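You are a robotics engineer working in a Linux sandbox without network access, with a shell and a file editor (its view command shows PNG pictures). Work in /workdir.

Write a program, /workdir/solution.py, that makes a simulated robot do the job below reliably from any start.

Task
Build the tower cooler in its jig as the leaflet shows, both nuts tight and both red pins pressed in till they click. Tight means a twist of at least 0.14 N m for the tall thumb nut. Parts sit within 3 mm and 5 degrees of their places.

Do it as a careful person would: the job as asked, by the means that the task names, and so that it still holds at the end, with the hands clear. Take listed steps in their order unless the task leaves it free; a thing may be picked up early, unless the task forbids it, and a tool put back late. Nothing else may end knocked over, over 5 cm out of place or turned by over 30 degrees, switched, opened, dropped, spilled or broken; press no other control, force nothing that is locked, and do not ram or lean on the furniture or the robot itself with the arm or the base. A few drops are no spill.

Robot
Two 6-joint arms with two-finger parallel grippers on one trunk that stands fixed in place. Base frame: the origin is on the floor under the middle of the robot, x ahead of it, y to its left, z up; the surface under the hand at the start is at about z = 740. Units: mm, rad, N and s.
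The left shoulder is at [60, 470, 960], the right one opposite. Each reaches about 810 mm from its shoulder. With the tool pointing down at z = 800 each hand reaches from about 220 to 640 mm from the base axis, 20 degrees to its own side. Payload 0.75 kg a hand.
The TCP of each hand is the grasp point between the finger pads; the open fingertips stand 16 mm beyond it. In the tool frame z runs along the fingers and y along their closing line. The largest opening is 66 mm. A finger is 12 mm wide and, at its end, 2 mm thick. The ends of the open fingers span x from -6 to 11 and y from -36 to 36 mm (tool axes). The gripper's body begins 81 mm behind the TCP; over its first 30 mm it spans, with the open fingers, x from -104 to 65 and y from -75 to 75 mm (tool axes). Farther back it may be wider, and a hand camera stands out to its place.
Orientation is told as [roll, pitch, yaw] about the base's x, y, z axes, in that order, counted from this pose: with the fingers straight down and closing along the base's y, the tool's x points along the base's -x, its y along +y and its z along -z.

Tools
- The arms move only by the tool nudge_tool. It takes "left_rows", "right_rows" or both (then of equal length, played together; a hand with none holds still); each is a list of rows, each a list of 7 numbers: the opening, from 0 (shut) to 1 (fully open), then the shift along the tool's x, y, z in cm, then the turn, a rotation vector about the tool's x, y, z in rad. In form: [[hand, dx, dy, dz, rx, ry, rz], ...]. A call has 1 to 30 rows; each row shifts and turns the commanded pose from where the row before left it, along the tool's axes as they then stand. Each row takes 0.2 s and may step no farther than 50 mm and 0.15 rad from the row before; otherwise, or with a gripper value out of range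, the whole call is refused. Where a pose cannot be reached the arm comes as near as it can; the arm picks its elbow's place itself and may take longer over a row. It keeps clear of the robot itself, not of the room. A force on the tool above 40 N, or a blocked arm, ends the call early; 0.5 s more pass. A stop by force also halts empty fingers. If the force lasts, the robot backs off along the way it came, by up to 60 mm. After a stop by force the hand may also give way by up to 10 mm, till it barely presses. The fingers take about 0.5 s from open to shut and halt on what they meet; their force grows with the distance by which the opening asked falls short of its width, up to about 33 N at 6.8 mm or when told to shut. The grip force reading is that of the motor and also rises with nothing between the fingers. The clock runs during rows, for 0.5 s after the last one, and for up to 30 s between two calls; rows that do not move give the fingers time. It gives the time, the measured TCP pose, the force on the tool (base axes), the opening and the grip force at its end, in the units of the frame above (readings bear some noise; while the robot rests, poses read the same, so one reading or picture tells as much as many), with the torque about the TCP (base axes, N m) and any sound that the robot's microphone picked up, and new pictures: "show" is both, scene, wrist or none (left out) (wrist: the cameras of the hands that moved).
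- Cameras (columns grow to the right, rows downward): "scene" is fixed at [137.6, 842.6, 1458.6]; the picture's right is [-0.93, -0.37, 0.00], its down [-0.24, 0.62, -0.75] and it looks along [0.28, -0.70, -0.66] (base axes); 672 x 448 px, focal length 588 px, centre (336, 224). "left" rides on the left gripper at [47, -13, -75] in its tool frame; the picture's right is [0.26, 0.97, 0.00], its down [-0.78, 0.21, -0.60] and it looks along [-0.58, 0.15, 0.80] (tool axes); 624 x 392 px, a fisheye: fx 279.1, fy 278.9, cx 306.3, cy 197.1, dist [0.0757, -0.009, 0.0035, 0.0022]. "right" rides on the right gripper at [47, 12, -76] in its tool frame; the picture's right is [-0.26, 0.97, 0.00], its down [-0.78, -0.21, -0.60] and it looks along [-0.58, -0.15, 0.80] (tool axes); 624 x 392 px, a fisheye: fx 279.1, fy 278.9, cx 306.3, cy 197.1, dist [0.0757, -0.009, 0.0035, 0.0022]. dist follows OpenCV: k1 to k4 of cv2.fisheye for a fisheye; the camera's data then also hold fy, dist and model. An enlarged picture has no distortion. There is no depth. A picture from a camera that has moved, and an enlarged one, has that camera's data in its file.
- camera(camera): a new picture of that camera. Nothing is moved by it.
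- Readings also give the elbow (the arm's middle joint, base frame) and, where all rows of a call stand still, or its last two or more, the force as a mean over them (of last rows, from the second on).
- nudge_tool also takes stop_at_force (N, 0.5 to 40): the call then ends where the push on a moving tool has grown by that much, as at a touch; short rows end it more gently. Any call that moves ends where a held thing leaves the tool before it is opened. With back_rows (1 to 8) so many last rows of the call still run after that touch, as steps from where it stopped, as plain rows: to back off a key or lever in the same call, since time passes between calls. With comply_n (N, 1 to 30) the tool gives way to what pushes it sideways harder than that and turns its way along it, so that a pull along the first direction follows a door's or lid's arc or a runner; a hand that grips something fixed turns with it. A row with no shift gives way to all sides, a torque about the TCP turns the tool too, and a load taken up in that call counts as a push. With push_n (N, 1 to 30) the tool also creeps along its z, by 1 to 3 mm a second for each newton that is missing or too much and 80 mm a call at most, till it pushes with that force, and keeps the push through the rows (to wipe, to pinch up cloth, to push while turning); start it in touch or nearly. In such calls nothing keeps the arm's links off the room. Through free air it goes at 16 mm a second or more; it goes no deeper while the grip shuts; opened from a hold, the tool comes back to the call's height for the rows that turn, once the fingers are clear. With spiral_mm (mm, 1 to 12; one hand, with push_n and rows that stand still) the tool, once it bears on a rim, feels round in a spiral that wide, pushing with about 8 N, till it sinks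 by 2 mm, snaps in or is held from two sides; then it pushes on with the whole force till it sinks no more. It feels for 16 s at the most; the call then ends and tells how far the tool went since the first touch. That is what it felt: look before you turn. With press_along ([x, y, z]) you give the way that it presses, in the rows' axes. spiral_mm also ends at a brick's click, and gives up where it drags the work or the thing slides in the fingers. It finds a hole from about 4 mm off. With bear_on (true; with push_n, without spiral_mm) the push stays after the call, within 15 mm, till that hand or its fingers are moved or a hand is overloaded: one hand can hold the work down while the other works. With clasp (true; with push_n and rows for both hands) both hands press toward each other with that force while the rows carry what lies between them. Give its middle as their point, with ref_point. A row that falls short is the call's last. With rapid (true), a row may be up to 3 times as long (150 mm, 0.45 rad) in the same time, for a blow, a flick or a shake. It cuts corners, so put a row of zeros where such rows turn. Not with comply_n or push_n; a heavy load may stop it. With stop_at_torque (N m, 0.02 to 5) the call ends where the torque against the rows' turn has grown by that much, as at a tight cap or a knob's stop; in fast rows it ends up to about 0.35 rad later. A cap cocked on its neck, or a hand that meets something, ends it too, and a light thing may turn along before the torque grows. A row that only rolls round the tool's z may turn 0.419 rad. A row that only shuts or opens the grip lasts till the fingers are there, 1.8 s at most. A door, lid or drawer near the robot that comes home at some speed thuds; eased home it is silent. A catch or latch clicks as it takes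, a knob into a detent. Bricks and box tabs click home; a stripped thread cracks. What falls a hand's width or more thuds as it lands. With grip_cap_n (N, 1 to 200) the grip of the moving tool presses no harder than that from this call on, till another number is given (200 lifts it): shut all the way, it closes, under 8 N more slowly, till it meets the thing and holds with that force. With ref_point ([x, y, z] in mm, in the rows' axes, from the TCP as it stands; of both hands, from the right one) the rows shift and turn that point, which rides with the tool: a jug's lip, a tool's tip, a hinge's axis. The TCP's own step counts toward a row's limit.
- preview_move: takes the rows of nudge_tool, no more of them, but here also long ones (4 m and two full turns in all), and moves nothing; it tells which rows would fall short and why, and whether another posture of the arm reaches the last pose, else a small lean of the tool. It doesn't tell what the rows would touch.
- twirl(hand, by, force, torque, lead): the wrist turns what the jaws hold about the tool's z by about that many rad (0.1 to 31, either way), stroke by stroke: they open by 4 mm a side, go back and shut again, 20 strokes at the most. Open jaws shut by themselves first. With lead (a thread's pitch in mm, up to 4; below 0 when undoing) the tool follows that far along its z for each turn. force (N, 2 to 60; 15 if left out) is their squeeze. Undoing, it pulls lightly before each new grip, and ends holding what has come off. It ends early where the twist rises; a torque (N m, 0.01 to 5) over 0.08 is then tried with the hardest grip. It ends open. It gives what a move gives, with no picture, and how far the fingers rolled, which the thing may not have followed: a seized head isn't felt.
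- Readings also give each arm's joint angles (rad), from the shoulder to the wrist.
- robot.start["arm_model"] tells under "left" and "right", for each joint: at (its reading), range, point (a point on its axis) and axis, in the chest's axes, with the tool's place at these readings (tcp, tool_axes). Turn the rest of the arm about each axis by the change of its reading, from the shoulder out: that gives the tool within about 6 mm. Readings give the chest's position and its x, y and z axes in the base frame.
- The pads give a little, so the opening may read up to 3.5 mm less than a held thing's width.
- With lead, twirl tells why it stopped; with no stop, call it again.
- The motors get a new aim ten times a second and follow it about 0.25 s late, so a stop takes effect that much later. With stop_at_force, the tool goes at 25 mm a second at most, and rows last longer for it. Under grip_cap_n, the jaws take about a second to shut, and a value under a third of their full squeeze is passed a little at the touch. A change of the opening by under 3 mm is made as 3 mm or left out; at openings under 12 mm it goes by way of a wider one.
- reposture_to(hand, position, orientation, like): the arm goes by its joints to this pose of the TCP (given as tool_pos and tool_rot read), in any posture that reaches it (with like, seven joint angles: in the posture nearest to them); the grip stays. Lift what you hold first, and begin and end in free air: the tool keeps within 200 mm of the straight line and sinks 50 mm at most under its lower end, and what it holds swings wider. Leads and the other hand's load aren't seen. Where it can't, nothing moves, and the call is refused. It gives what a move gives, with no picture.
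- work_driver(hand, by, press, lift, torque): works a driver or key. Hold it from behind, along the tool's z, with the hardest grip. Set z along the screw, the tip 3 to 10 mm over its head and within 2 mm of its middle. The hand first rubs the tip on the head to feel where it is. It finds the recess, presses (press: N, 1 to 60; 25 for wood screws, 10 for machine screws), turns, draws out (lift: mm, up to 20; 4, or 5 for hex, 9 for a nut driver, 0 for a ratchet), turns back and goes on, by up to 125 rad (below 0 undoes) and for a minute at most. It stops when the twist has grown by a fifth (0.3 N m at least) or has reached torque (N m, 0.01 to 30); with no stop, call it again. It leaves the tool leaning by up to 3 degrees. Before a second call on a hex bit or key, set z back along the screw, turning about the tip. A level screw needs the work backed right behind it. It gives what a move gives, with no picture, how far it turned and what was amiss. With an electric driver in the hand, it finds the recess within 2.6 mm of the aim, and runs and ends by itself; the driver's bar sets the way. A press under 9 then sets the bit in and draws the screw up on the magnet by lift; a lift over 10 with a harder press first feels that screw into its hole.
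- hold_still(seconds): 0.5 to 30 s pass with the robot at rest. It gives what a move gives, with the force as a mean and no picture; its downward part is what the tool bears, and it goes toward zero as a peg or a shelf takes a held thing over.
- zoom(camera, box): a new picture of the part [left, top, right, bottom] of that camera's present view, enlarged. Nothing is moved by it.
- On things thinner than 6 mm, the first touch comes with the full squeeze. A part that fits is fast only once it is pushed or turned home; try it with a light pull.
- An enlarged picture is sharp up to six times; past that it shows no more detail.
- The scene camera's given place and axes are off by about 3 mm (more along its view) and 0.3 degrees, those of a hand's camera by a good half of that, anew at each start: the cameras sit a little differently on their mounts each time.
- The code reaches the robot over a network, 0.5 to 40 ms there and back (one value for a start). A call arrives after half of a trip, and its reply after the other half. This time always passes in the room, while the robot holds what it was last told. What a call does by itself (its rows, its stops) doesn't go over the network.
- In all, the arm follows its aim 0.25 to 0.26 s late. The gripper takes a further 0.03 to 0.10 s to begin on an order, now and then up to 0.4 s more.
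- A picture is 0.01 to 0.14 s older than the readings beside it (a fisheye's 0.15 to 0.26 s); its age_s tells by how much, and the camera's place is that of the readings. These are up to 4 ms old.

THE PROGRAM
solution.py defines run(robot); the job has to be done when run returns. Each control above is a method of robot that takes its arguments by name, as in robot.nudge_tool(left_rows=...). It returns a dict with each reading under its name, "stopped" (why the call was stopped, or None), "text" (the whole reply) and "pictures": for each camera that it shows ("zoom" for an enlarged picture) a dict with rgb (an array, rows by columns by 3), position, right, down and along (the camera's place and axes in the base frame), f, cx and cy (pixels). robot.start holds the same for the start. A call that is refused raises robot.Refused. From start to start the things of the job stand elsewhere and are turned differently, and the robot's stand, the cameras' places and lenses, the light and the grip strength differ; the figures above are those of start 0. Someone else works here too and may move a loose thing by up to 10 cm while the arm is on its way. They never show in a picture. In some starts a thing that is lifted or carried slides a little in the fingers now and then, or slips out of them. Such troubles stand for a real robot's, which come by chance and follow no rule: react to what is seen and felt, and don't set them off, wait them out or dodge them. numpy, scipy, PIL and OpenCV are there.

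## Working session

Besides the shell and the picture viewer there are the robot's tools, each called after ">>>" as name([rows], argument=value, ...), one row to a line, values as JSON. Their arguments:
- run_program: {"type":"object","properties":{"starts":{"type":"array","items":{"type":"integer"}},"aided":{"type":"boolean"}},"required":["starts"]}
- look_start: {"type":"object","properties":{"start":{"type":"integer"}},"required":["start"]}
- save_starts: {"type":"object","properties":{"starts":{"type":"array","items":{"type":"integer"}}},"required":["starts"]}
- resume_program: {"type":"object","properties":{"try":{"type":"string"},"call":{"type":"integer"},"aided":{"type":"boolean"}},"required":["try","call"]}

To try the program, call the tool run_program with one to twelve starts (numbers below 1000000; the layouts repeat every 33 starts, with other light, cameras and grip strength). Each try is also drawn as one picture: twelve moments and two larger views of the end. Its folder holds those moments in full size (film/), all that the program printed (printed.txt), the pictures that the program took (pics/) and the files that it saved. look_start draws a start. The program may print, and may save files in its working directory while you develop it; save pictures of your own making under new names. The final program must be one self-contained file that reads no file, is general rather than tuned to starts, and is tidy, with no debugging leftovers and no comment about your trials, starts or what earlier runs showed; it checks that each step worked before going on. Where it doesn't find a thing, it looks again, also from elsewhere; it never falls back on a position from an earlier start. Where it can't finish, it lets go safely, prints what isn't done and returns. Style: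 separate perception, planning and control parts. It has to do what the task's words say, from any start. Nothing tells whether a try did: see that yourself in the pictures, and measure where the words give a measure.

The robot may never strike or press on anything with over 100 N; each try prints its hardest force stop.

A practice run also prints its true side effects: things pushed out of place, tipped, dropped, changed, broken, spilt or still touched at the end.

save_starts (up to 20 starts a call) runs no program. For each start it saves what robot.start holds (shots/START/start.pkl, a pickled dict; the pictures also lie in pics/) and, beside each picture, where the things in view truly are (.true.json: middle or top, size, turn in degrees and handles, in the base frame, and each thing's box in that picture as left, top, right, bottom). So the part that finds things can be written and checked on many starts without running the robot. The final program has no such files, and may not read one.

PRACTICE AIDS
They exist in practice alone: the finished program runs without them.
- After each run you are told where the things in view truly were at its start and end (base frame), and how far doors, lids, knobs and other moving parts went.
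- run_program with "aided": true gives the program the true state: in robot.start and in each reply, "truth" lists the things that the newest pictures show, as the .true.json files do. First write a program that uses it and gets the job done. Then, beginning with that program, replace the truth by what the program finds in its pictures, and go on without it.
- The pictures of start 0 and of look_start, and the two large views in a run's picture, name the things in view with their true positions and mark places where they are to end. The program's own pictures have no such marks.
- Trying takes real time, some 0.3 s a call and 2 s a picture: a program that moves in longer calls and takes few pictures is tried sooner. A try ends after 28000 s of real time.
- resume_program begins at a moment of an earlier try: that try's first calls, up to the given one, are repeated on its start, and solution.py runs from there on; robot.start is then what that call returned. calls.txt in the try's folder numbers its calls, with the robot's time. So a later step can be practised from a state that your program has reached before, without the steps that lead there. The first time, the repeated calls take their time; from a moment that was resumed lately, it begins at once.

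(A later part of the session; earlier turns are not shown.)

```bash
cd /workdir; cat src/f_plan.py
```

```text
# =====================================================================================
# Planning: room, viewpoints, routes and grips
# =====================================================================================

class Mishap(Exception):
    """A step went otherwise than planned; it may work when tried again."""


ROLLS = np.array([pose(rot_z(a)) for a in rad(np.arange(0, 360, 5))])
TRUNK = Shape().box((60, 125), 400, (TABLE, 960)).done(15)


def lean_of(T):
    return np.arccos(np.clip(-T[..., 2, 2], -1, 1))


class Room:
    """The space that the things leave free as they stand now, above the given floor."""

    def __init__(self, world, apart=(), floor=TABLE, spare=2.0):
        self.clouds = [TRUNK.cloud] + [carry(thing.where(), thing.shape.cloud) for thing in world.things
                                       if thing not in apart and not isinstance(thing.parent, Hand)]
        self.lows, self.highs = (np.array([limit(cloud, 0) for cloud in self.clouds]) for limit in (np.min, np.max))
        self.floor, self.spare = floor, spare

    def distance(self, shape, W, limit, floor_spare=0.0):
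        corners = carry(W, shape.corners)
        low, high = corners.min(0), corners.max(0)
        least = min(limit, low[2] - self.floor + floor_spare)
        for index in np.flatnonzero((self.lows < high + limit).all(1) & (self.highs > low - limit).all(1)):
            cloud = self.clouds[index]
            cloud = cloud[((cloud > low - limit) & (cloud < high + limit)).all(1)]
            if len(cloud) and least > -3:
                least = min(least, shape.distance(carry(inv(W), cloud), max(least, 0.1)))
        return least

    def clearance(self, chain, q, opening, limit=8.0, load=None):
        """The room round the arm; the farther a link is from the fingers, the more it needs."""
        forearm, T, _, _ = chain.links(q)
        bodies = [(shape, T @ U, 0.0, 3.0) for shape, U in fingers_at(opening)]
        bodies += [(PALM, T, self.spare, 0.0), (FOREARM, forearm, 10.0, 0.0)]
        if load is not None:
            bodies.append((load.shape, T @ load.T, 0.0, 0.0))
        for shape, W, spare, floor_spare in bodies:
            limit = min(limit, self.distance(shape, W, limit + spare, floor_spare) - spare)
            if limit < -2:
                break
        return limit


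def viewpoint(room, hand, point, distance, unlike=()):
    """Joint angles at which the camera looks down on the point, otherwise than from the given tool poses."""
    chain, eye, slant = hand.chain, hand.mount.T[:3, 3], rad(14)
    back = np.arctan2(*(chain.shoulder - point)[1::-1])
    ways = [(0.0, 0.0)] + list(itertools.product(rad([14, 27, 40, 52]), back + rad([0, 45, -45, 100, -100, 180])))
    turns = np.array([rot_z(side) @ rot_y(tilt) @ rot_z(roll) @ POINTING_DOWN @ rot_y(slant)
                      for tilt, side in ways for roll in rad(np.arange(0, 360, 24))])
    poses = np.array([pose(R, point - R @ (eye + distance * rot_y(-slant)[:, 2])) for R in turns])
    angles, rays = chain.joints(poses), turns @ rot_y(-slant)[:, 2]
    cost = chain.strain(poses) + (np.arccos(np.clip(-rays[:, 2], -1, 1)) / 0.4) ** 2
    cost += 0.4 * np.abs(angles - hand.joints()).max(1)
    for T in unlike:
        cost += 3 * np.exp(np.einsum("ijk,jk->i", turns, T[:3, :3]) - 3)
        cost += 2 * np.exp(-(np.linalg.norm(rays - T[:3, :3] @ rot_y(-slant)[:, 2], axis=1) / 0.25) ** 2)
    for index in np.argsort(cost)[:60]:
        if np.isfinite(cost[index]) and room.clearance(chain, angles[index], FULL_OPENING, 25) > 20:
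            return angles[index]
    return None


def between(chain, a, b, pitch=12.0):
    """Joint angles from a to b, b included, in small steps of the tool."""
    travel = norm(chain.pose(a)[:3, 3] - chain.pose(b)[:3, 3]) + 150 * np.abs(b - a).max()
    return list(np.linspace(a, b, int(travel / pitch) + 2)[1:])


def straight(chain, A, B, pitch=5.0):
    """Joint angles along the tool's straight line from A to B, B included."""
    change = gap(A, B)
    count = int((norm(change[:3]) + 150 * norm(change[3:])) / pitch) + 1
    return list(chain.joints(np.array([A @ step(change * t) for t in np.arange(1, count + 1) / count]), 602))


def route(room, hand, start, end, opening):
    """The lowest way between two postures that keeps clear of everything."""
    chain = hand.chain
    A, B = chain.pose(start), chain.pose(end)
    if norm(A[:3, 3] - B[:3, 3]) < 1 and np.abs(start - end).max() < 0.01:
        return [end]
    roomy = 14.0
    ends = [room.clearance(chain, q, opening, roomy, hand.load) for q in (start, end)]

    def free(path, widening):
        tools = np.array([chain.pose(q)[:3, 3] for q in [start] + path])
        run = np.cumsum(np.linalg.norm(np.diff(tools, axis=0), axis=1) + 60 * np.abs(np.diff([start] + path, axis=0)).max(1))
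        need = np.minimum(roomy, np.minimum(ends[0] + widening * run, ends[1] + widening * (run[-1] - run)) - 1.5)
        need = np.maximum(need, min(*ends, 3.5) - 1.5)
        order = np.argsort(np.arange(len(path)) * 0.618 % 1)
        return all(room.clearance(chain, path[i], opening, max(need[i], 0) + 0.5, hand.load) >= need[i] for i in order)

    def rise(T, level, backwards):
        way = -T[:3, 2] if backwards else UP
        return shift(*(way * max(level - T[2, 3], 0) / max(way[2], 0.5))) @ T

    lowest = min(A[2, 3], B[2, 3])
    levels = lowest + np.array([0, 25, 55, 90, 130, 175, 230, 300])
    for widening, level, backwards in itertools.product((0.08, 0.02, -0.03), levels, (False, True)):
        up, down = (straight(chain, T, rise(T, level, backwards), 10) for T in (A, B))
        path = up + between(chain, up[-1], down[-1]) + down[-2::-1] + [end]
        if free(path, widening):
            return path
    raise Mishap(f"no free way for the {hand.name} hand")


class Holds:
    """What it costs one hand to hold a kind of part at each of some poses, by each of its grips.

    The tool has to get to the given heights over the pose and `back` behind it. Reach is
    weighed at once; room is checked only for the holds that come into question."""

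    def __init__(self, room, hand, kind, poses, heights, back, gap_mm, lean_weight, grips=None):
        self.room, self.hand, self.heights, self.back, self.gap = room, hand, heights, back, gap_mm
        self.grips = kind.grips if grips is None else grips
        self.parts = np.array(poses)[:, None] @ kind.twins
        self.tools = self.parts[:, None] @ np.array([grip.T for grip in self.grips])[:, None]
        lean = lean_of(self.tools)
        self.cost = np.where(lean < rad(80), lean_weight * lean ** 2, np.inf)
        self.cost += np.max([hand.chain.strain(T) for T in self.stations(self.tools)], axis=0)
        self.checked = np.zeros(self.cost.shape, bool)

    def stations(self, T):
        return [shift(z=h) @ T for h in self.heights] + ([T @ shift(z=-self.back)] if self.back else [])

    def best(self):
        """The least cost for each pose and grip."""
        return self.cost.min(2)

    def choice(self, place, grip):
        return place, grip, int(self.cost[place, grip].argmin())

    def confirm(self, place, grip):
        """Whether the best twin's cost already counts its room; if not, it does from now on."""
        index, chain = self.choice(place, grip), self.hand.chain
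        if self.checked[index]:
            return True
        room, opening = 5.0, min(self.grips[grip].width + 2 * self.gap, FULL_OPENING)
        for T in self.stations(self.tools[index]):
            room = min(room, self.room.clearance(chain, chain.joints(T), opening, room)) if room > 0.8 else room
        self.cost[index] += ((5 - room) / 2.5) ** 2 if room > 0.8 else np.inf
        self.checked[index] = True
        return False


class Transfer:
    """One hand's move of a part from one of the `take` poses to one of the `put` poses, in one grip."""

    def __init__(self, take, put):
        self.take, self.put, self.hand = take, put, take.hand
        self.liking = np.array([grip.cost for grip in take.grips])

    def costs(self):
        """The cost for each pair of poses and each grip."""
        return self.take.best()[:, None] + self.put.best()[None] + self.liking

    def confirm(self, source, target, grip):
        return self.take.confirm(source, grip) and self.put.confirm(target, grip)

    def plan(self, source, target, grip, cost):
        _, _, twin = index = self.take.choice(source, grip)
        part = self.take.parts[source, 0]
        chosen = self.take.grips[grip]
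        return Move(self.hand, source, Grip(inv(part) @ self.take.tools[index], chosen.width, chosen.cost),
                    self.put.parts[target, 0], cost)


class Move:
    """Which hand takes which of the candidates in which grip, and where it puts it."""

    def __init__(self, hand, source, grip, target, cost):
        self.hand, self.source, self.grip, self.target, self.cost = hand, source, grip, target, cost


def cheapest(transfers):
    """The best single move of any of the hands, or None."""
    while True:
        costs = np.array([transfer.costs() for transfer in transfers])
        which, *index = np.unravel_index(costs.argmin(), costs.shape)
        if not np.isfinite(costs.min()):
            return None
        if transfers[which].confirm(*index):
            return transfers[which].plan(*index, float(costs.min()))


def cheapest_relay(firsts, seconds):
    """The first of the best two moves that meet at a pose on the table, or None."""
    while True:
        there = np.array([transfer.costs() for transfer in firsts])
        onward = np.array([transfer.costs() for transfer in seconds])
        total = there.min((0, 1, 3)) + onward.min((0, 2, 3))
        spot = int(total.argmin())
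        if not np.isfinite(total[spot]):
            return None
        one, source, grip = np.unravel_index(there[:, :, spot].argmin(), there[:, :, spot].shape)
        two, target, regrip = np.unravel_index(onward[:, spot].argmin(), onward[:, spot].shape)
        if firsts[one].confirm(source, spot, grip) and seconds[two].confirm(spot, target, regrip):
            return firsts[one].plan(source, spot, grip, float(total[spot]))


class Planner:
    """Chooses how to get a part to its seat."""

    BACK_OFF, PICK_GAP, RELEASE_GAP = 55.0, 5.0, 3.0

    def __init__(self, world, table):
        self.world, self.table = world, table

    def taking(self, room, hand, kind, poses, lift=30.0):
        return Holds(room, hand, kind, poses, (0, lift), self.BACK_OFF, self.PICK_GAP, 2.0)

    def seating(self, room, hand, seat, target, grips=None):
        heights = seat.short, (seat.short + seat.entry) / 2, seat.entry + 25
        return Holds(room, hand, seat.kind, [target], heights, 0, self.RELEASE_GAP, 4.0, grips)

    def laying(self, room, hand, kind, poses, grips=None):
        return Holds(room, hand, kind, poses, (0, 30), 0, self.PICK_GAP, 2.0, grips)

    def free_spots(self, room, kind, near, count=5):
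        """Points on the table with room for the kind, about the given point and apart from each other."""
        table, taken = self.table, np.ones(self.table.SIZE, np.uint8)
        for cloud in room.clouds:
            cells = np.clip(((cloud[:, :2] - table.CORNER) / table.CELL).round().astype(int), 0, np.array(table.SIZE) - 1)
            taken[cells[:, 0], cells[:, 1]] = 0
        free = cv2.distanceTransform(cv2.erode(taken, np.ones((3, 3))), cv2.DIST_L2, 5) * table.CELL + table.CELL
        spare = np.minimum(free, table.inland() - 10) - kind.shape.radius
        cost = np.linalg.norm(table.points[..., :2] - near[:2], axis=2) + 4 * np.maximum(30 - spare, 0)
        cost[spare < 4] = np.inf
        spots = []
        while len(spots) < count and np.isfinite(cost.min()):
            spots.append(table.points[np.unravel_index(cost.argmin(), cost.shape)])
            cost[np.linalg.norm(table.points - spots[-1], axis=2) < 60] = np.inf
        return spots

    def resting_poses(self, room, thing, near):
        """Where the thing could wait: a pipe in the rack, other parts at free spots, turned every way."""
        kind, poses = thing.kind, []
        if kind is PIPE:
            slots = [self.world.all(RACK)[0].T @ shift(x, 0, 4.5) for x in RACK_PLACES]
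            return [W for W in slots if all(norm(pipe.where()[:3, 3] - W[:3, 3]) > 15 for pipe in self.world.all(PIPE))]
        for spot, rest in itertools.product(self.free_spots(room, kind, near), kind.rests[:2 if kind is NUT else 1]):
            middle = carry(rest, kind.shape.middle) * (1, 1, 0)
            yaws = rad(np.arange(0, 360 / (len(kind.twins) if rest[2, 2] > 0.99 else 1), 22.5))
            poses += [pose(rot_z(yaw), spot - rot_z(yaw) @ middle) @ rest for yaw in yaws]
        return poses

    def moves(self, thing, seat, target):
        """The best direct move of the thing to its seat, and a function for the best way by a relay."""
        world, kind = self.world, thing.kind
        room = Room(world, [thing])
        lift = 45.0 if thing.parent else 30.0
        takes = [self.taking(room, hand, kind, [thing.where()], lift) for hand in world.hands]
        seats = [self.seating(room, hand, seat, target) for hand in world.hands]

        def by_relay():
            reaching = [take.hand for take in takes if np.isfinite(take.cost).any()]
            near = np.array([310.0, 0]) if len(reaching) != 1 else np.array([310.0, -40.0 * reaching[0].chain.side])
            poses = self.resting_poses(room, thing, near)
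            return poses and cheapest_relay(
                [Transfer(take, self.laying(room, take.hand, kind, poses)) for take in takes],
                [Transfer(self.taking(room, put.hand, kind, poses), put) for put in seats])

        return cheapest([Transfer(*pair) for pair in zip(takes, seats)]), by_relay


def rolls_about(room, chain, axis, need):
    """The longest run of free tool poses that roll about the axis with the closing line nearly level."""
    tools = axis @ ROLLS
    angles, best = chain.joints(tools), []
    able = np.isfinite(chain.strain(tools)) & (np.abs(tools[:, 2, 1]) < np.sin(rad(10)))
    free = [ok and room.clearance(chain, q, NUT_HEAD + 5, 4) > need for ok, q in zip(able, angles)]
    for first in np.flatnonzero(free):
        run, after = [first], (first + 1) % len(ROLLS)
        while len(run) < 34 and free[after] and (angles[after, 5] - angles[run[-1], 5]) * chain.side > 0:
            run, after = run + [after], (after + 1) % len(ROLLS)
        best = max(best, run, key=len)
    return tools[best]


def best_stroke(world, nut, head):
    """The hand and the tool's poses for the roll that turns the nut farthest, with as little lean as reach allows."""
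    room, best = Room(world, [nut], spare=-1.5), (0.0, None, None)
    for need in (2.5, 1.0, -0.5):
        for hand, side in itertools.product(world.hands, rad(np.arange(0, 360, 6))):
            axes = np.array([pose(rot_z(side) @ rot_y(lean) @ POINTING_DOWN, head) for lean in rad(np.arange(0, 40, 1.0))])
            axes = axes @ shift(z=NUT_BITE - FINGER_TIP)
            within = np.flatnonzero(hand.chain.span(axes) < hand.chain.REACH - 0.5)
            if len(within) and (within[0] or not side):
                tools = rolls_about(room, hand.chain, axes[within[0]], need)
                merit = (len(tools) - 1) * (1 - 1.5 * lean_of(axes[within[0]]) ** 2) - 0.1 * within[0]
                if merit > best[0]:
                    best = merit, hand, tools
        if best[0] > 2:
            break
    debug("stroke", need, best[0])
    return best[1:]


def fingertips_at(points, lean, side, roll):
    """The tool's pose that has the lowest edge of the shut fingertips at the point."""
    R = rot_z(side) @ rot_y(lean) @ POINTING_DOWN @ rot_z(roll)
    return pose(R, points - R @ (0, 0, FINGER_TIP) + UP * (5.3 * abs(R[2, 0]) + 2 * abs(R[2, 1])))


def best_poke(world, thing, top):
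    """The hand and the tool's pose with which the shut fingers best push down on a thing's top."""
    room = Room(world, [thing])
    ways = itertools.product(rad(np.arange(0, 42, 4)), rad(np.arange(0, 360, 15)), rad(np.arange(0, 360, 45)))
    tools = np.array([fingertips_at(top, *way) for way in ways])
    cost = np.array([6 * lean_of(tools) ** 2 + np.maximum(*(hand.chain.strain(shift(z=h) @ tools) for h in (-5, 30)))
                     for hand in world.hands])
    for index in np.argsort(cost, axis=None)[:400]:
        hand, T = world.hands[index // len(tools)], tools[index % len(tools)]
        if np.isfinite(cost.flat[index]) and room.clearance(hand.chain, hand.chain.joints(shift(z=-4) @ T), 0) > 3:
            return hand, T
    return None, None
```

```bash
cd /workdir; cat src/g_arm.py src/h_scout.py
```

```text
# =====================================================================================
# Control: moving one arm and taking its pictures
# =====================================================================================

class Slipped(Mishap):
    """The part has left the fingers."""


class Arm:
    """Drives one hand by rows.

    A soft joint trails its command by an amount that hangs on the way it last moved, its
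    `heading`. That amount is added to every command; `trim` learns what the model lacks."""

    STIFFNESS = np.array([100.0, 550, 450, 25, 70, 25])
    LEARNING = np.array([0.55, 0.35, 0.45, 0.5, 0.45, 0.5])

    def __init__(self, robot, world, hand):
        self.robot, self.world, self.hand, self.chain, self.name = robot, world, hand, hand.chain, hand.name
        self.opening, self.reply = FULL_OPENING, robot.start
        self.goal = self.turning_point = self.command = hand.reading
        self.heading, self.trim = np.ones(6), np.zeros((2, 6))
        self.parked, self.gripped = False, None

    def take(self, reply):
        self.reply = reply
        for hand in self.world.hands:
            hand.read(reply)
        self.world.moved(self.hand, self.hand.reading)
        return reply

    def band(self, reading):
        """How far the command has to lead each joint to move it back, and to move it ahead."""
        _, T, axes, points = self.chain.links(reading)
        weight = 1.6 + (points[2] - points[1] + T[:3, 3] - points[3]) @ np.cross(axes[1], UP) / 208
        return rad([[-0.12, -weight, -0.6, -0.1, -0.2, -0.15], [0.12, -0.12 * weight, -0.1, 0.1, 0.12, 0.15]]) + self.trim

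    def trailing(self, reading):
        back, ahead = self.band(reading)
        return np.where(self.heading > 0, ahead, back)

    def command_for(self, reading):
        """The command that brings the joints on from the last goal to these readings."""
        travel = (reading - self.turning_point) * self.heading
        self.heading = np.where(travel < -rad(0.06), -self.heading, self.heading)
        self.turning_point = np.where((travel > 0) | (travel < -rad(0.06)), reading, self.turning_point)
        self.trim *= np.exp(-np.abs(reading - self.goal) * (3, 0.7, 1.5, 3, 3, 3))
        self.goal = reading
        return reading + self.trailing(reading)

    def reposture(self, reading):
        """Go by the joints to these readings; that also makes the commanded pose known again."""
        command = self.command_for(reading)
        T = self.chain.pose(command)
        turn = Rotation.from_matrix(T[:3, :3] @ POINTING_DOWN).as_euler("xyz")
        self.take(self.robot.reposture_to(hand=self.name, position=T[:3, 3].tolist(), orientation=turn.tolist(),
                                          like=np.insert(command, 2, 0).tolist()))
        self.command = command

    def rows_to(self, commands):
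        """Rows through the commands, split where a step would be too long."""
        rows, aim = [], self.chain.pose(self.command)
        for self.command in commands:
            start, end = aim, self.chain.pose(self.command)
            change = gap(start, end)
            longest = 0.148 if np.abs(change[:5]).max() > 1e-9 else 0.4
            parts = int(max(norm(change[:3]) / 49, norm(change[3:]) / longest)) + 1
            for part in range(1, parts + 1):
                row, aim = gap(aim, start @ step(change * part / parts)), start @ step(change * part / parts)
                rows.append([self.opening / FULL_OPENING, *(row[:3] / 10).tolist(), *row[3:].tolist()])
        return rows

    def play(self, rows, **options):
        """Play the rows. A stop that was not asked for, or a lost load, is a mishap."""
        load = self.hand.load if self.opening == 0 and self.gripped else None
        for first in range(0, len(rows), 30):
            reply = self.take(self.robot.nudge_tool(**{self.name + "_rows": rows[first:first + 30]}, **options))
            debug_arm(self)
            if reply["stopped"] or options:
                self.trim[:] = 0
                self.reposture(self.hand.reading)
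            if load and (self.hand.width < self.gripped - 2.5 or "left the tool" in (reply["stopped"] or "")):
                raise Slipped(f"the {load.kind} slipped out of the {self.name} hand")
            if reply["stopped"] and not options:
                raise Mishap(f"the {self.name} arm was stopped: {reply['stopped']}")
        return reply

    def send(self, commands, **options):
        return self.play(self.rows_to(commands), **options)

    def follow(self, path, speed=200.0, rest=0):
        """Move along true joint angles at this speed (mm/s), more slowly near both ends."""
        self.parked = False
        path = np.array([self.goal] + [q - self.hand.error() for q in path])
        tools = [self.chain.pose(q) for q in path]
        steps = [gap(A, B) for A, B in zip(tools, tools[1:])]
        run = np.r_[0, np.cumsum([max(norm(s[:3]), 300 * norm(s[3:])) + 1e-6 for s in steps])]
        pace = np.minimum(0.2 * speed, 14 + 0.6 * np.minimum(run, run[-1] - run))
        time = np.r_[0, np.cumsum(np.diff(run) * 2 / (pace[1:] + pace[:-1]))]
        marks = np.linspace(0, time[-1], int(time[-1] + 0.8) + 1 + (time[-1] < 0.2))[1:]
        commands = [self.command_for(np.array([np.interp(mark, time, joint) for joint in path.T])) for mark in marks]
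        return self.send(commands + commands[-1:] * rest)

    def planned(self):
        """The true joint angles that the arm was last sent to."""
        return self.goal + self.hand.error()

    def line(self, T, speed=100.0, rest=0):
        return self.follow(straight(self.chain, self.chain.pose(self.planned()), T), speed, rest)

    def travel(self, room, q, rest=1):
        opening = self.hand.width if self.hand.load else max(self.opening, self.hand.width)
        return self.follow(route(room, self.hand, self.planned(), q, opening), 200.0, rest)

    def force(self):
        return np.array(self.reply[self.name + "_force"])

    def ease(self, T, learn=True):
        """One short step to T, making up for part of what the last one fell short by; gives the upward force."""
        if learn:
            self.trim[(self.heading > 0).astype(int), np.arange(6)] += self.LEARNING * (self.goal - self.hand.reading)
        self.send([self.command_for(self.chain.joints(T) - self.hand.error())])
        debug("  eased", self.hand.where()[:3, 3] - T[:3, 3], self.force()[2])
        return self.force()[2]

    def press(self, poses, forces):
        """Go through poses that the tool is about at, and push with these forces (base axes)."""
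        commands = []
        for T, force in zip(poses, forces):
            self.goal = self.turning_point = self.chain.joints(T) - self.hand.error()
            torques = self.chain.slopes(self.goal)[:3].T @ (force @ T[:3, :3]) / 1000
            commands.append(self.goal + self.trailing(self.goal) + torques / self.STIFFNESS)
        return self.send(commands)

    def set_opening(self, opening, rows=1):
        self.opening, self.gripped = float(np.clip(opening, 0, FULL_OPENING)), None
        self.send([self.command] * rows)
        self.gripped = self.hand.width

    def wring(self, T, span, wide, narrow, strokes=1, pace=0.3):
        """Shut to `narrow` on what stands at T and roll through the span, stroke by stroke; gives the last twist.

        The other joints are told the middle of their friction, so that the shaking does not move them."""
        roll = np.array([0, 0, 0, 0, 0, self.chain.side * span])
        start = self.chain.joints(T) - self.hand.error() - roll / 2
        self.opening, self.trim = wide, np.zeros((2, 6))
        rows = self.rows_to([self.command, np.r_[self.command[:5], start[5]]])
        if norm(T[:3, 3] - self.hand.where()[:3, 3]) > 2.5:
            self.goal = self.turning_point = self.hand.reading
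            rows += self.rows_to([self.command_for(start)] * 3)
        poised, parts = start + self.band(start).mean(0), int(span / pace) + 1
        for stroke in range(strokes):
            self.opening = wide
            rows += self.rows_to([self.command, poised, poised] if stroke else [poised])
            self.opening = narrow
            rows += self.rows_to([poised + roll * part / parts for part in (*range(parts + 1), parts)])
        self.goal = self.turning_point = start + roll
        self.play(rows)
        return -float(np.array(self.reply[self.name + "_torque"]) @ read_pose(self.reply, self.name)[:3, 2])

    def look(self, point, radius):
        """An enlarged picture of what lies within the radius of the point."""
        hand, lens = self.hand, self.hand.lens
        seen = carry(inv(hand.where() @ hand.mount.T), point)
        depth = max(seen[2], 0.4 * norm(seen))
        half = float(np.clip(radius * norm(seen) / depth ** 2, 0.17, 0.9))
        rays = np.clip(seen[:2] / depth, half - 2, 2 - half) + half * np.array([[-1, 0], [1, 0], [0, -0.3], [0, 0.3]])
        K = np.array([[lens["f"], 0, lens["cx"]], [0, lens["fy"], lens["cy"]], [0, 0, 1.0]])
        uv = cv2.fisheye.distortPoints(rays[None], K, np.array(lens["dist"], float))[0]
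        height, width = lens["rgb"].shape[:2]
        top = float(np.clip(uv[2, 1], 0, height - 12))
        box = [max(uv[0, 0], 0.0), top, min(uv[1, 0], width), np.clip(uv[3, 1], top + 12, height)]
        picture = self.robot.zoom(camera=self.name, box=[float(v) for v in box])["pictures"]["zoom"]
        view = View(picture, None)
        view.hand, view.reading = hand, self.chain.joints(camera_pose(picture) @ inv(hand.given_mount))
        view.screens = [(shape, inv(hand.mount.T) @ T, 2.0) for shape, T in fingers_at(hand.width)]
        hand.reading = view.reading
        self.world.aim_view(view)
        return view


# =====================================================================================
# Control: looking round the table
# =====================================================================================

class Stuck(Exception):
    """The job cannot be finished."""


class Scout:
    """Moves the cameras about, to calibrate them on the jig and to find what is missing."""

    def __init__(self, world, arms):
        self.world, self.arms, self.table, self.charted = world, arms, TableMap(), False

    def room(self, apart=()):
        """Until the table is charted, all that may stand on it is kept clear of."""
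        return Room(self.world, apart, TABLE if self.charted else TABLE + 125)

    def park(self, arm):
        side = arm.chain.side
        if not arm.parked:
            arm.opening = FULL_OPENING if arm.hand.width > 40 else arm.opening
            arm.travel(self.room(), arm.chain.joints(pose(rot_z(-side) @ POINTING_DOWN, (260, -470 * side, 1030))), 0)
            arm.parked = True

    def call(self, hand):
        """The hand's arm, with the other one out of its way."""
        for arm in self.arms:
            if arm.hand is not hand:
                self.park(arm)
        return next(arm for arm in self.arms if arm.hand is hand)

    def visit(self, hand, point, distance, radius, unlike=()):
        """A view of the point from about that far, or None if the hand cannot get one."""
        q = viewpoint(self.room(), hand, point, distance, unlike)
        if q is None:
            return None
        arm = self.call(hand)
        arm.opening = FULL_OPENING
        arm.travel(self.room(), q)
        return arm.look(point, radius)

    def find_jig(self, hand):
        """Get the jig into a view of this hand, whose errors are not known yet."""
        world, side, earlier = self.world, -hand.chain.side, []
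        for x, y in ((450, 0), (420, 60 * side), (480, 200 * side), (400, -120 * side), (500, 0)):
            point = world.all(JIG)[0].middle() if world.all(JIG) else np.array([x, y, TABLE])
            view = self.visit(hand, point, 340 if world.all(JIG) else 430, 170 if world.all(JIG) else 270, earlier)
            if view:
                earlier.append(hand.where())
                finder = Finder(world, view)
                if world.all(JIG) and finder.rejoin(world.all(JIG)[0]):
                    return earlier[-1:]
                if not world.all(JIG):
                    add_missing(world, [finder], [JIG])
                    if world.all(JIG):
                        return earlier[-1:]
        raise Stuck("the jig was not found")

    def calibrate(self, hand):
        """Look at the jig from several sides, which shows the errors of the joints and of the camera's mount."""
        earlier, good = self.find_jig(hand), 0
        jig = self.world.all(JIG)[0]
        for _ in range(7):
            view = self.visit(hand, jig.middle(), 280, 120, earlier)
            if view and good < 3:
                earlier.append(hand.where())
                good += self.world.observe(view, jig, 0.55).score >= 0.55 or Finder(self.world, view).rejoin(jig)
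                debug_view(self.world, view, "calibrate")
            if good == 3:
                return
        raise Stuck(f"the {hand.name} camera could not be calibrated")

    def stations(self, hand):
        """Points on the table from which a hand's half of it is seen."""
        middle, side = self.world.all(JIG)[0].T[:3, 3], -hand.chain.side
        return [middle + (x, side * y, 0) for x, y in ((-110, 130), (130, 130), (130, 400), (-110, 400))]

    def survey(self):
        world, finders = self.world, []
        for arm in self.arms:
            arm.reposture(arm.hand.reading)
        for hand in world.hands:
            self.calibrate(hand)
            views = [self.visit(hand, point, 390, 240) for point in self.stations(hand)]
            finders += [Finder(world, view) for view in views if view]
        self.chart(finders)
        for finder in finders: debug_view(world, finder.view, "survey")
        for kind in (LEAFLET, RACK, BLOCK, *PARTS):
            self.seek(kind, kind.count, needed=kind not in (LEAFLET, BLOCK))
        self.charted = True

    def chart(self, finders, fallen=False):
        """Enter in the world what these views show."""
        world = self.world
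        for finder in finders:
            world.aim_view(finder.view)
            self.table.add(finder)
        foot = None if world.all(LEAFLET) else self.table.leaflet()
        if foot is not None:
            world.put(Thing(LEAFLET, foot), foot, on_table(foot, 4, 1))
        add_missing(world, finders, [RACK])
        add_missing(world, finders, [BLOCK, *(kind for kind in PARTS if fallen or kind is not PIPE)], fallen)
        self.riddles = [finder.view.on_level(uv.mean(0), TABLE + 8) for finder in finders
                        for uv, area in finder.blobs(finder.explained()) if area > 150]

    def scan(self, view, fallen=False):
        """Check the loose things that the view shows, drop those that are gone, and add the missing."""
        world, finder = self.world, Finder(self.world, view)
        for thing in [thing for thing in world.things if thing.parent is None and thing.kind in PARTS]:
            if finder.bareness(thing.shape, thing.T, thing) is not None:
                world.loosen(thing, on_table(thing.T, 1.5, 2, 0))
                fit = world.observe(view, thing, 0.45)
                if fit.score < 0.45 and (finder.bareness(thing.shape, thing.T, thing) or 0) > 0.45:
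                    debug("gone", thing.kind, thing.T[:3, 3])
                    world.forget(thing)
        self.chart([finder], fallen)
        debug_view(world, view, "scan")

    def nearest_hand(self, point):
        return min(self.world.hands, key=lambda hand: norm(hand.chain.shoulder - point))

    def seek(self, kind, count, near=None, fallen=False, needed=True):
        """Look till that many things of the kind are known: near a point first, then everywhere."""
        world = self.world
        inland = self.table.inland()
        cell = lambda p: tuple(np.clip(((p[:2] - self.table.CORNER) / self.table.CELL).astype(int), 0, np.array(inland.shape) - 1))
        riddles = []
        for point in self.riddles:
            if inland[cell(point)] > 15 and all(norm(point - other) > 90 for other in riddles):
                riddles.append(point)
        everywhere = [(point, 380, 235) for hand in world.hands for point in self.stations(hand)]
        spots = [(near, 300, 185)] * 2 if near is not None else [(point, 300, 150) for point in riddles[:6]]
        earlier = {}
        for point, distance, radius in spots + (everywhere * 2 if needed else everywhere[1::4]):
            if len(world.all(kind)) >= count:
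                return
            hand, before = self.nearest_hand(point), earlier.setdefault(tuple(point), [])
            view = self.visit(hand, point, distance, radius, before or [hand.where()])
            if view:
                before.append(hand.where())
                self.scan(view, fallen)
        if needed and len(world.all(kind)) < count:
            raise Stuck(f"a {kind} was not found")
```

```bash
cd /workdir; cat src/i_job.py; cat dev/x_run1.py dev/x_dbg.py dev/x_tq.py dev/build.py
```

```text
# =====================================================================================
# Control: the job
# =====================================================================================

class Job:
    def __init__(self, robot):
        self.robot, self.world = robot, World(robot.start)
        self.arms = [Arm(robot, self.world, hand) for hand in self.world.hands]
        self.scout = Scout(self.world, self.arms)
        self.planner = Planner(self.world, self.scout.table)
        self.to_do, self.built = leaflet_steps(), []

    # ------------------------------------------------------------------ seeing

    def see_jig(self, view):
        """Fit the jig together with all that is built in it."""
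        whole = Shape().add(JIG.shape, pose())
        for thing in self.built:
            whole.add(thing.shape, thing.T)
        fit = self.world.observe(view, self.jig, 0.3, shape=whole.done(1000), apart=self.built)
        debug("jig fit", round(fit.score, 2), fit.samples, self.jig.T[:3, 3])
        return fit.score >= 0.3

    def see_load(self, view, thing):
        """Fit the held part, which may have slid in the fingers."""
        world = self.world
        world.loosen(thing, self.play(thing, (0.7, 0.1, 0.7), (0.4, 1.5, 0.4)))
        before = thing.T
        fit = world.match(view, thing)
        if fit.score < 0.5:
            world.loosen(thing, self.play(thing, (3, 0.3, 3), (1, 9, 2)))
            pad = shift(z=FINGER_TIP - 5)
            starts = [inv(view.hand.mount.T) @ pad @ pose(rot_y(rad(a))) @ inv(pad) @ thing.T for a in range(-24, 25, 4)]
            fit = max([fit, world.match(view, thing)] + [world.match(view, thing, start=T) for T in starts], key=lambda f: f.score)
        if fit.score > 0.3:
            world.accept(view, thing, fit)
        debug("load fit", round(fit.score, 2), fit.samples, show(gap(inv(before), inv(thing.T))))
        return fit.score > 0.3

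    @staticmethod
    def play(thing, shift_mm, turn_deg):
        """The covariance of a held part from its play about the pads, told in the tool's axes."""
        axes = adjoint(inv(thing.T) @ shift(z=FINGER_TIP - 5))
        return axes @ spread(np.array(shift_mm), np.array(turn_deg)) @ axes.T

    # ------------------------------------------------------------------ taking

    def pick(self, arm, thing, grip):
        world, hand, chain = self.world, arm.hand, arm.chain
        room = Room(world, [thing])
        gap_mm = next((g for g in (8, 6.5) if room.clearance(chain, chain.joints(thing.where() @ grip.T), grip.width + 2 * g) > 3), 5)
        arm.opening = FULL_OPENING if grip.width < 20 and thing.parent is None and room.clearance(
            chain, chain.joints(thing.where() @ grip.T @ shift(z=-Planner.BACK_OFF)), FULL_OPENING) > 7 else min(grip.width + 2 * gap_mm, FULL_OPENING)
        arm.travel(Room(world), chain.joints(thing.where() @ grip.T @ shift(z=-Planner.BACK_OFF)))
        view = arm.look(thing.middle(), thing.shape.radius + 22)
        if thing.parent is None:
            world.loosen(thing, on_table(thing.T, 2.5, 6 if thing.kind.round else 2.5, 0))
        else:
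            world.observe(view, thing.parent)
        before = thing.where()
        fit = world.observe(view, thing)
        debug("pick fit", thing.kind, round(fit.score, 2), fit.samples, show(gap(before, thing.where())))
        debug_view(world, view, "pick")
        if fit.score < 0.35:
            raise Misplaced(thing)
        T = thing.where() @ grip.T
        arm.opening = min(grip.width + 2 * gap_mm, FULL_OPENING)
        arm.line(T @ shift(z=-28))
        free = arm.ease(T @ shift(z=-20))
        for back in (12, 5, 0):
            if arm.ease(T @ shift(z=-back)) > free + 4.5:
                break
        slid = gap(T, hand.where()) * (1, 0, 1, 0, 1, 0)
        arm.set_opening(0)
        debug("gripped", hand.width, arm.reply[arm.name + "_grasp_force"], show(gap(T, hand.where())))
        if not -5 < hand.width - grip.width < 3:
            arm.set_opening(grip.width + 2 * gap_mm if hand.width < grip.width else FULL_OPENING)
            arm.line(T @ shift(z=-Planner.BACK_OFF))
            raise Misplaced(thing)
        lift = 45 if thing.parent else 20
        thing.T = inv(grip.T @ step(slid))
        world.put(thing, thing.T, self.play(thing, (1.5, 0.8, 1.5), (1.5, 3, 2)), hand)
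        arm.line(shift(z=lift) @ T, 60)

    # ------------------------------------------------------------------ putting

    def hold_for(self, holds):
        """The best of the part's twin poses for the grip it is held in, or None."""
        while np.isfinite(holds.cost).any():
            place = int(holds.best()[:, 0].argmin())
            if holds.confirm(place, 0):
                return holds.parts[place, holds.choice(place, 0)[2]]
        return None

    def release(self, arm, thing, W, doubt, parent=None, rise=30.0):
        arm.set_opening(arm.hand.width + 2 * Planner.RELEASE_GAP + 2)
        self.world.put(thing, W, doubt, parent)
        arm.line(shift(z=rise) @ arm.hand.where(), 80, rest=1)

    def lay_down(self, arm, thing, poses):
        """Put the held part on the table, at the best of these poses."""
        world, hand = self.world, arm.hand
        self.see_load(arm.look(thing.middle(), thing.shape.radius + 20), thing)
        W = self.hold_for(self.planner.laying(Room(world), hand, thing.kind, poses, [Grip(inv(thing.T), hand.width, 0)]))
        if W is None:
            raise Mishap(f"the {thing.kind} cannot be put down as it is held")
        T = W @ inv(thing.T)
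        arm.travel(Room(world), arm.chain.joints(shift(z=25) @ T), 0)
        free = arm.ease(shift(z=15) @ T)
        for height in (7, 1, -3, -6):
            if arm.ease(shift(z=height) @ T, height > 0) > free + 2:
                break
        W = shift(*(thing.where() - W)[:2, 3]) @ W
        self.release(arm, thing, W, on_table(W, 2, 3))

    def line_up(self, arm, thing, seat):
        """Bring the held part over its seat and measure both; gives the seat's twin that it faces."""
        world, hand, chain = self.world, arm.hand, arm.chain
        W = self.hold_for(self.planner.seating(Room(world), hand, seat, self.jig.T @ seat.T, [Grip(inv(thing.T), hand.width, 0)]))
        if W is None:
            raise Mishap(f"the {thing.kind} cannot be seated as it is held")
        target = inv(self.jig.T) @ W
        T = self.jig.T @ shift(seat.aside, 0, seat.entry + 28) @ target @ inv(thing.T)
        if thing.kind in PLATES:
            peek = shift(*(-40 * unit(T[:3, 0] * (1, 1, 0)))) @ T
            T = peek if np.isfinite(chain.strain(peek)) else T
        arm.travel(Room(world), chain.joints(T))
        self.measure(arm, thing, seat)
        return target

    def measure(self, arm, thing, seat):
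        mouth = carry(self.jig.T @ seat.T, (0, 0, seat.entry / 2))
        view = arm.look((thing.middle() + mouth) / 2, max(thing.shape.radius + 15, 60))
        seen = self.see_load(view, thing), self.see_jig(view)
        debug_view(self.world, view, "over")
        return all(seen)

    def insert(self, arm, thing, seat, target, aside=(0.0, 0.0)):
        """Lower the held part into its seat till it meets something or may be let go; gives its height."""
        def tool(height, x=0.0, y=0.0, yaw=0.0):
            return self.jig.T @ shift(x + aside[0], y + aside[1], height) @ target @ pose(rot_z(yaw)) @ inv(thing.T)

        def offset():
            found = (inv(self.jig.T) @ thing.where())[:3, 3] - target[:3, 3] - (*aside, 0)
            debug("  at", found, np.degrees(gap(self.jig.T @ target, thing.where())[3:]), arm.force(), arm.hand.width)
            return found

        chain, room = arm.chain, Room(self.world)
        lowest = next((h for h in np.arange(0, seat.short, 2.0)
                       if room.clearance(chain, chain.joints(tool(h)), arm.hand.width + 8, 3) > 1.5), seat.short)
        arm.line(tool(seat.entry + 23), 80)
        free = [arm.ease(tool(seat.entry + 17)), arm.ease(tool(seat.entry + 12))]
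        self.measure(arm, thing, seat)
        free.append(arm.ease(tool(seat.entry + 8)))
        for aim in seat.entry + np.array([5, 4, 3.2, 2.4, 1.6]):
            free.append(arm.ease(tool(aim)))
            now = offset()
            if norm(now[:2]) < 0.9 or now[2] < seat.entry + 1.2:
                break
        now, free, rubs, push = now[2], np.median(free), 0, 0.0
        while now > lowest + 1 or (lowest == 0 and push < 2.5 and aim > -9):
            aim -= min(4.5 if now > seat.entry - 6 or now < 16 else 8, max(now - lowest, 3))
            push = arm.ease(tool(aim), push < 1.5) - free
            now = offset()[2]
            if push > 3 and now > lowest + 1.5 or now - aim > 12:
                before, turn = now, np.linspace(0, 4 * np.pi, 13)
                if rubs < 2:
                    rubs += 1
                    size = np.abs(np.sin(turn / 4)) ** 0.5 * (1 + rubs)
                    arm.press([tool(now, r * np.cos(a), r * np.sin(a), rad(0.5 * r) * np.sin(1.5 * a)) for a, r in zip(turn, size)],
                              [np.array([0.2 * r * np.cos(a), 0.2 * r * np.sin(a), -2.0 - rubs]) for a, r in zip(turn, size)])
                    debug("rubbed", rubs)
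                    now, push = offset()[2], arm.force()[2] - free
                    aim = now - max(push, 1.5)
                if now > before - 1 and rubs == 2:
                    break
        return now - lowest

    def seat_part(self, arm, thing, seat):
        target = self.line_up(arm, thing, seat)
        for _ in range(3):
            if self.insert(arm, thing, seat, target) < 3.5:
                break
            arm.line(self.jig.T @ shift(z=seat.entry + 30) @ target @ inv(thing.T), 60)
        else:
            raise Mishap(f"the {thing.kind} would not go into its seat")
        self.measure(arm, thing, seat)
        debug("before release", show(gap(self.jig.T @ target, thing.where())))
        self.release(arm, thing, target, spread(0.6, 1.0), self.jig, 35)
        view = arm.look(thing.middle(), max(thing.shape.radius + 20, 70))
        self.see_jig(view)
        fit = self.world.observe(view, thing)
        debug("seated fit", round(fit.score, 2), fit.samples, show(gap(target, thing.T)))
        debug_view(self.world, view, "seated")
        self.built.append(thing)

    # ------------------------------------------------------------------ fastening

    def screw_down(self, nut, seat):
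        """Turn the nut by strokes till the pads slip on it, at well over the twist that is asked."""
        world, jig = self.world, self.jig
        hand, tools = best_stroke(world, nut, carry(jig.T @ seat.home, (0, 0, 30)))
        if hand is None:
            raise Stuck("there is no room to turn a nut")
        span = rad(5) * (len(tools) - 1)
        middle, span = inv(jig.T) @ tools[0] @ pose(rot_z(span / 2)), min(span, rad(120))
        debug("screw", hand.name, np.degrees(span), np.degrees(lean_of(middle)))
        arm, wide = self.scout.call(hand), NUT_HEAD + 6
        arm.opening = wide
        arm.travel(Room(world), arm.chain.joints(jig.T @ middle @ shift(z=-35)))
        view = arm.look(nut.middle(), 60)
        self.see_jig(view)
        debug_view(world, view, "screw")
        for back in (22, 14, 7, 2, 0):
            arm.ease(jig.T @ middle @ shift(z=-back), back < 14)
        turns, twists = 0.0, []
        while turns < 12:
            strokes = 1 if len(twists) < 2 else 3
            twist = arm.wring(jig.T @ middle, span, wide, NUT_HEAD - 4, strokes)
            turns += strokes * span / (2 * np.pi)
            debug("wrung", round(turns, 2), round(twist, 3), show(gap(jig.T @ middle, hand.where())), hand.width, arm.reply[arm.name + "_grasp_force"], arm.force())
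            twists.append(twist)
            if len(twists) > 3 and min(twists[-2:]) > np.median(twists[:-2]) + 0.15:
                break
        arm.set_opening(wide)
        arm.line(hand.where() @ shift(z=-35), 60)
        arm.line(shift(z=10) @ hand.where(), 60, rest=1)
        world.put(nut, seat.home, spread((0.3, 0.3, 3), 0.5), jig)
        view = arm.look(nut.middle(), 60)
        self.see_jig(view)
        fit = world.observe(view, nut)
        debug("screwed fit", round(fit.score, 2), fit.samples, show(gap(seat.home, nut.T)))
        debug_view(world, view, "screwed")

    def press_home(self, pin, seat):
        """Push the pin down with the shut fingers, harder and harder, till it clicks."""
        world, jig = self.world, self.jig
        top = carry(jig.T @ seat.T, (0, 0, PIN_HEIGHT))
        hand, T = best_poke(world, pin, top)
        if hand is None:
            raise Stuck("a pin is out of reach")
        arm, at = self.scout.call(hand), inv(jig.T) @ T
        debug("poke", hand.name, np.degrees(lean_of(T)))
        arm.opening = 30.0
        arm.travel(Room(world), arm.chain.joints(shift(z=30) @ T))
        view = arm.look(pin.middle(), 60)
        self.see_jig(view)
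        debug_view(world, view, "poke")
        arm.opening = 0.0
        free = [arm.ease(shift(z=height) @ jig.T @ at, height < 14) for height in (20, 14, 9, 5)]
        for height in (2, -1, -4):
            if arm.ease(shift(z=height) @ jig.T @ at, height > 0) > np.median(free) + 2.5:
                break
        for push in (8, 14, 20, 26, 31):
            T = jig.T @ at
            T[2, 3] = hand.where()[2, 3]
            reply = arm.press([T] * 3, [-push * UP] * 3)
            debug("pushed", push, (hand.where() - jig.T @ at)[:3, 3], arm.force(), reply["text"][:60], "click" in reply["text"])
            if "click" in reply["text"]:
                break
        arm.line(shift(z=35) @ jig.T @ at, 60)
        arm.set_opening(30)
        world.put(pin, seat.home, spread((0.3, 0.3, 3), 0.5), jig)
        view = arm.look(pin.middle(), 60)
        self.see_jig(view)
        fit = world.observe(view, pin)
        debug("pressed fit", round(fit.score, 2), fit.samples, show(gap(seat.home, pin.T)))
        debug_view(world, view, "pressed")

    # ------------------------------------------------------------------ steps

    def loose(self, kind):
        return [thing for thing in self.world.all(kind) if thing not in self.built]

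    def choose(self, seat):
        """The part, the move, and whether that move leads straight to the seat."""
        things = self.loose(seat.kind)
        options = [(thing, *self.planner.moves(thing, seat, self.jig.T @ seat.T)) for thing in things]
        direct = min(((move.cost, k) for k, (_, move, _) in enumerate(options) if move), default=(np.inf, 0))
        if direct[0] > 9:
            for thing, _, by_relay in options:
                move = by_relay()
                if move and move.cost + 3 < direct[0]:
                    return thing, move, False
        if not np.isfinite(direct[0]):
            raise Stuck(f"the {seat.kind} is out of reach")
        return *options[direct[1]][:2], True

    def fetch(self, seat):
        """Get a part for the seat into a grip in which it can be seated."""
        for _ in range(10):
            try:
                self.scout.seek(seat.kind, len([thing for thing in self.built if thing.kind is seat.kind]) + 1)
                thing, move, direct = self.choose(seat)
                debug("MOVE", thing.kind, thing.middle(), move.hand.name, "direct" if direct else "relay", round(move.cost, 1), "lean", np.degrees(lean_of(thing.where() @ move.grip.T)).round(), np.degrees(lean_of(move.grip.T)).round())
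                arm = self.scout.call(move.hand)
                self.pick(arm, thing, move.grip)
                if direct:
                    return arm, thing
                self.lay_down(arm, thing, [move.target])
            except Misplaced as trouble:
                thing = trouble.args[0]
                print(f"the {thing.kind} is not where it was")
                self.world.forget(thing)
                self.scout.seek(thing.kind, len(self.world.all(thing.kind)) + 1, thing.middle() * (1, 1, 0) + (0, 0, TABLE), True)
        raise Stuck(f"the {seat.kind} could not be taken")

    def fit_part(self, seat):
        self.seat_part(*self.fetch(seat), seat)
        if seat.kind is NUT:
            self.screw_down(self.built[-1], seat)
        if seat.kind is PIN:
            self.press_home(self.built[-1], seat)

    def build(self):
        self.scout.survey()
        self.jig = self.world.all(JIG)[0]
        while self.to_do:
            self.fit_part(self.to_do[0])
            self.to_do.pop(0)


class Misplaced(Mishap):
    """A thing is not where it was thought to be."""
def run(robot):
    robot=Spy(robot); job,fresh=begin(robot)
    try:
        if fresh:
            job.scout.survey(); job.jig=job.world.all(JIG)[0]
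            for h in job.world.hands: debug(h.name,np.degrees(h.offset.value),show(gap(h.given_mount,h.mount.T)))
        while job.to_do:
            checkpoint(job)
            job.fit_part(job.to_do[0]); job.to_do.pop(0)
            peek(job,'done',job.jig.T[:3,3]+(0,0,70),110)
        checkpoint(job)
    except Exception as e:
        debug(traceback.format_exc()); print(repr(e))
    finish()
import pickle, time, os, sys, traceback
np.set_printoptions(precision=2,suppress=True,linewidth=200)
_LOG=[None]; _ST=dict(calls=0,t=0.0,views=0,job=None,t0=time.time())
def debug(*a):
    if _LOG[0] is None: _LOG[0]=open('log.txt','w',buffering=1)
    print('[%d %.0f]'%(_ST['calls'],_ST['t']),*a,file=_LOG[0])
def show(d): return np.r_[d[:3],np.degrees(d[3:])].round(1)
def debug_view(world,v,tag):
    im=(255*(v.rgb/255.)**.7).astype('u1')
    for t in world.things:
        if t.kind is LEAFLET or (isinstance(t.parent,Hand) and t.parent is not v.hand): continue
        T=world.expect(v,t)[0]
        m=carry(T,t.shape.middle)
        if m[2]<0 or np.abs(v.pixels(m)-312).max()>312+t.shape.radius*v.f/max(m[2],20): continue
        P,uv,n,_=edge_samples(v,t.shape,T,world.in_front(v,t.shape,T,(t,)),count=500,pitch=5)
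        for x,y in uv.round().astype(int): im[y:y+2,x:x+1]=(0,255,0) if t.parent is v.hand else (255,0,255)
    cv2.putText(im,'%d %s'%(_ST['calls'],tag),(4,16),0,.6,(255,255,0),2)
    os.makedirs('ov',exist_ok=True); _ST['views']+=1
    cv2.imwrite('ov/%04d_%s%d.jpg'%(_ST['calls'],tag,_ST['views']%10),im[...,::-1],[1,92])
class Spy:
    def __init__(self,robot): self.r=robot; self.start=robot.start; self.Refused=robot.Refused
    def __getattr__(self,name):
        def call(**k):
            out=getattr(self.r,name)(**k); _ST['calls']+=1; _ST['t']=out.get('t',_ST['t']); _ST['last']=out
            extra={a:b for a,b in out.items() if not a.startswith(('left_','right_','chest')) and a not in('t','text','pictures','truth','stopped') and 'joints allow' not in a and 'times; it' not in a}
            if extra: debug('EXTRA',name,extra)
            if out.get('stopped'): debug('STOPPED',name,out['stopped'])
            return out
        return call
_KINDS={k.name:k for k in FIXTURES+PARTS}
class _P(pickle.Pickler):
    def persistent_id(self,o):
        if isinstance(o,Spy): return ('robot',)
        if isinstance(o,Kind): return ('kind',o.name)
        if isinstance(o,type) and o.__name__ in globals() and globals()[o.__name__] is o and o.__module__==Kind.__module__: return ('class',o.__name__)
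        for k in _KINDS.values():
            if o is k.shape: return ('shape',k.name)
    def reducer_override(self,o):
        c=type(o)
        if not isinstance(o,type) and c.__module__==Kind.__module__ and c is not Kind and hasattr(o,'__dict__') and not callable(o):
            return object.__new__,(c,),o.__dict__
        return NotImplemented
def save_state(job,name):
    for a in job.arms: a.reply={k:v for k,v in a.reply.items() if k not in('pictures','truth','arm_model')}
    with open(name,'wb') as f: _P(f).dump((job,_ST['calls']))
def load_state(name,robot):
    class U(pickle.Unpickler):
        def persistent_load(self,p): return robot if p[0]=='robot' else _KINDS[p[1]] if p[0]=='kind' else _KINDS[p[1]].shape if p[0]=='shape' else globals()[p[1]]
    job,_ST['calls']=U(open(name,'rb')).load()
    for h in job.world.hands: h.chain.offset=h.offset
    return job
def checkpoint(job):
    n=19-len(job.to_do); save_state(job,'ck_%02d.pkl'%n); debug('CHECKPOINT',n,'call',_ST['calls'],'cpu %.0f'%time.process_time(),'wall %.0f'%(time.time()-_ST['t0']))

_ARM=[]
def debug_arm(a):
    _ARM.append((_ST['calls'],a.name,a.command.copy(),a.goal.copy(),a.hand.reading.copy(),a.heading.copy(),a.trailing(a.goal),a.reply[a.name+'_force'],a.reply[a.name+'_torque'],a.hand.load and a.hand.load.kind.name))
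def begin(robot):
    """A fresh job, or the one named in resume.txt when the robot's clock has run."""
    if robot.start.get('t',0)>1:
        job=load_state(open('/workdir/resume.txt').read().strip(),robot); debug('RESUMED',len(job.to_do))
        for a in job.arms: a.reply=dict(a.reply,**robot.start)
        if not hasattr(job,'scene_lens'): job.scene_lens=pickle.load(open('/workdir/shots/%s/start.pkl'%open('/workdir/resume.txt').read().split('start')[1].split('/')[0],'rb'))['pictures']['scene']
        return job,False
    job=Job(robot); job.scene_lens={k:v for k,v in robot.start['pictures']['scene'].items() if k!='rgb'}
    return job,True
def finish():
    pickle.dump(_ARM,open('arm.pkl','wb'))

def peek(job,tag,point,radius=60):
    import json
    lens=job.scene_lens
    C=camera_pose(lens); m=carry(inv(C),point); uv=m[:2]/m[2]*lens['f']+(lens['cx'],lens['cy']); h=radius*lens['f']/m[2]
    im=job.robot.zoom(camera='scene',box=[float(v) for v in (uv[0]-h,uv[1]-h,uv[0]+h,uv[1]+h)])['pictures']['zoom']['rgb']
    im=(255*(im/255.)**.8).astype('u1'); cv2.putText(im,'%d %s'%(_ST['calls'],tag),(4,16),0,.6,(255,255,0),2)
    os.makedirs('ov',exist_ok=True); cv2.imwrite('ov/%04d_peek.jpg'%_ST['calls'],im[...,::-1],[1,92])
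def run(robot):
    robot=Spy(robot); st={}
    def rep(tag,r):
        R=read_pose(r,'right')[:3,:3]; j6=np.degrees(r['right_joint angles'][6])
        debug(tag,'j6 %.1f'%j6,'tw %.2f'%-(np.array(r['right_torque'])@R)[2],'w',r['right_width'],'g',r['right_grasp_force'],'z',r['right_tool_pos'][2],(r['stopped'] or '')[:70]); st['j6']=j6; return r
    def go(tag,rows,**k): return rep(tag,robot.nudge_tool(right_rows=rows,**k))
    def roll(a,op,pace=20): n=int(abs(a)/pace)+1; return [[op/66,0,0,0,0,0,rad(a/n)]]*n
    def still(op): return [[op/66,0,0,0,0,0,0]]
    rep('start',robot.start); end=st['j6']
    def regrip(op,back): go('regrip',still(28)+roll(end-back-st['j6'],28)+still(28)+still(op))
    regrip(18,120); go('full',roll(120,18)+still(18))
    for s in range(2):
        regrip(18,120)
        for k in range(12):
            r=go('10',roll(10,18))
    regrip(18,60)
    for k in range(8): go('1',roll(1,18))
    for k in range(3): rep('hold',robot.hold_still(seconds=1))
    regrip(0,60)
    for k in range(10): go('1 full',roll(1,0))
    for k in range(3): rep('hold',robot.hold_still(seconds=1))
    for lim in (.2,.3,.45,.7):
        regrip(0,60); go('stop %g'%lim,roll(30,0,2),stop_at_torque=lim)
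    regrip(28,60)
    r=rep('twirl',robot.twirl(hand='right',by=1,torque=.2,lead=1)); debug(r['text'][:300].replace('\n',' '),'...',r['text'][-300:].replace('\n',' '))
"""build.py [driver.py]: concatenate src/*.py (and a dev driver) into solution.py"""
import glob, sys
text = ''.join(open(f).read() for f in sorted(glob.glob('/workdir/src/*.py')))
for f in sys.argv[1:]: text += '\n\n' + open('/workdir/dev/' + f).read()
compile(text, 'solution.py', 'exec')
open('/workdir/solution.py', 'w').write(text)
print(len(text.splitlines()), 'lines')
```

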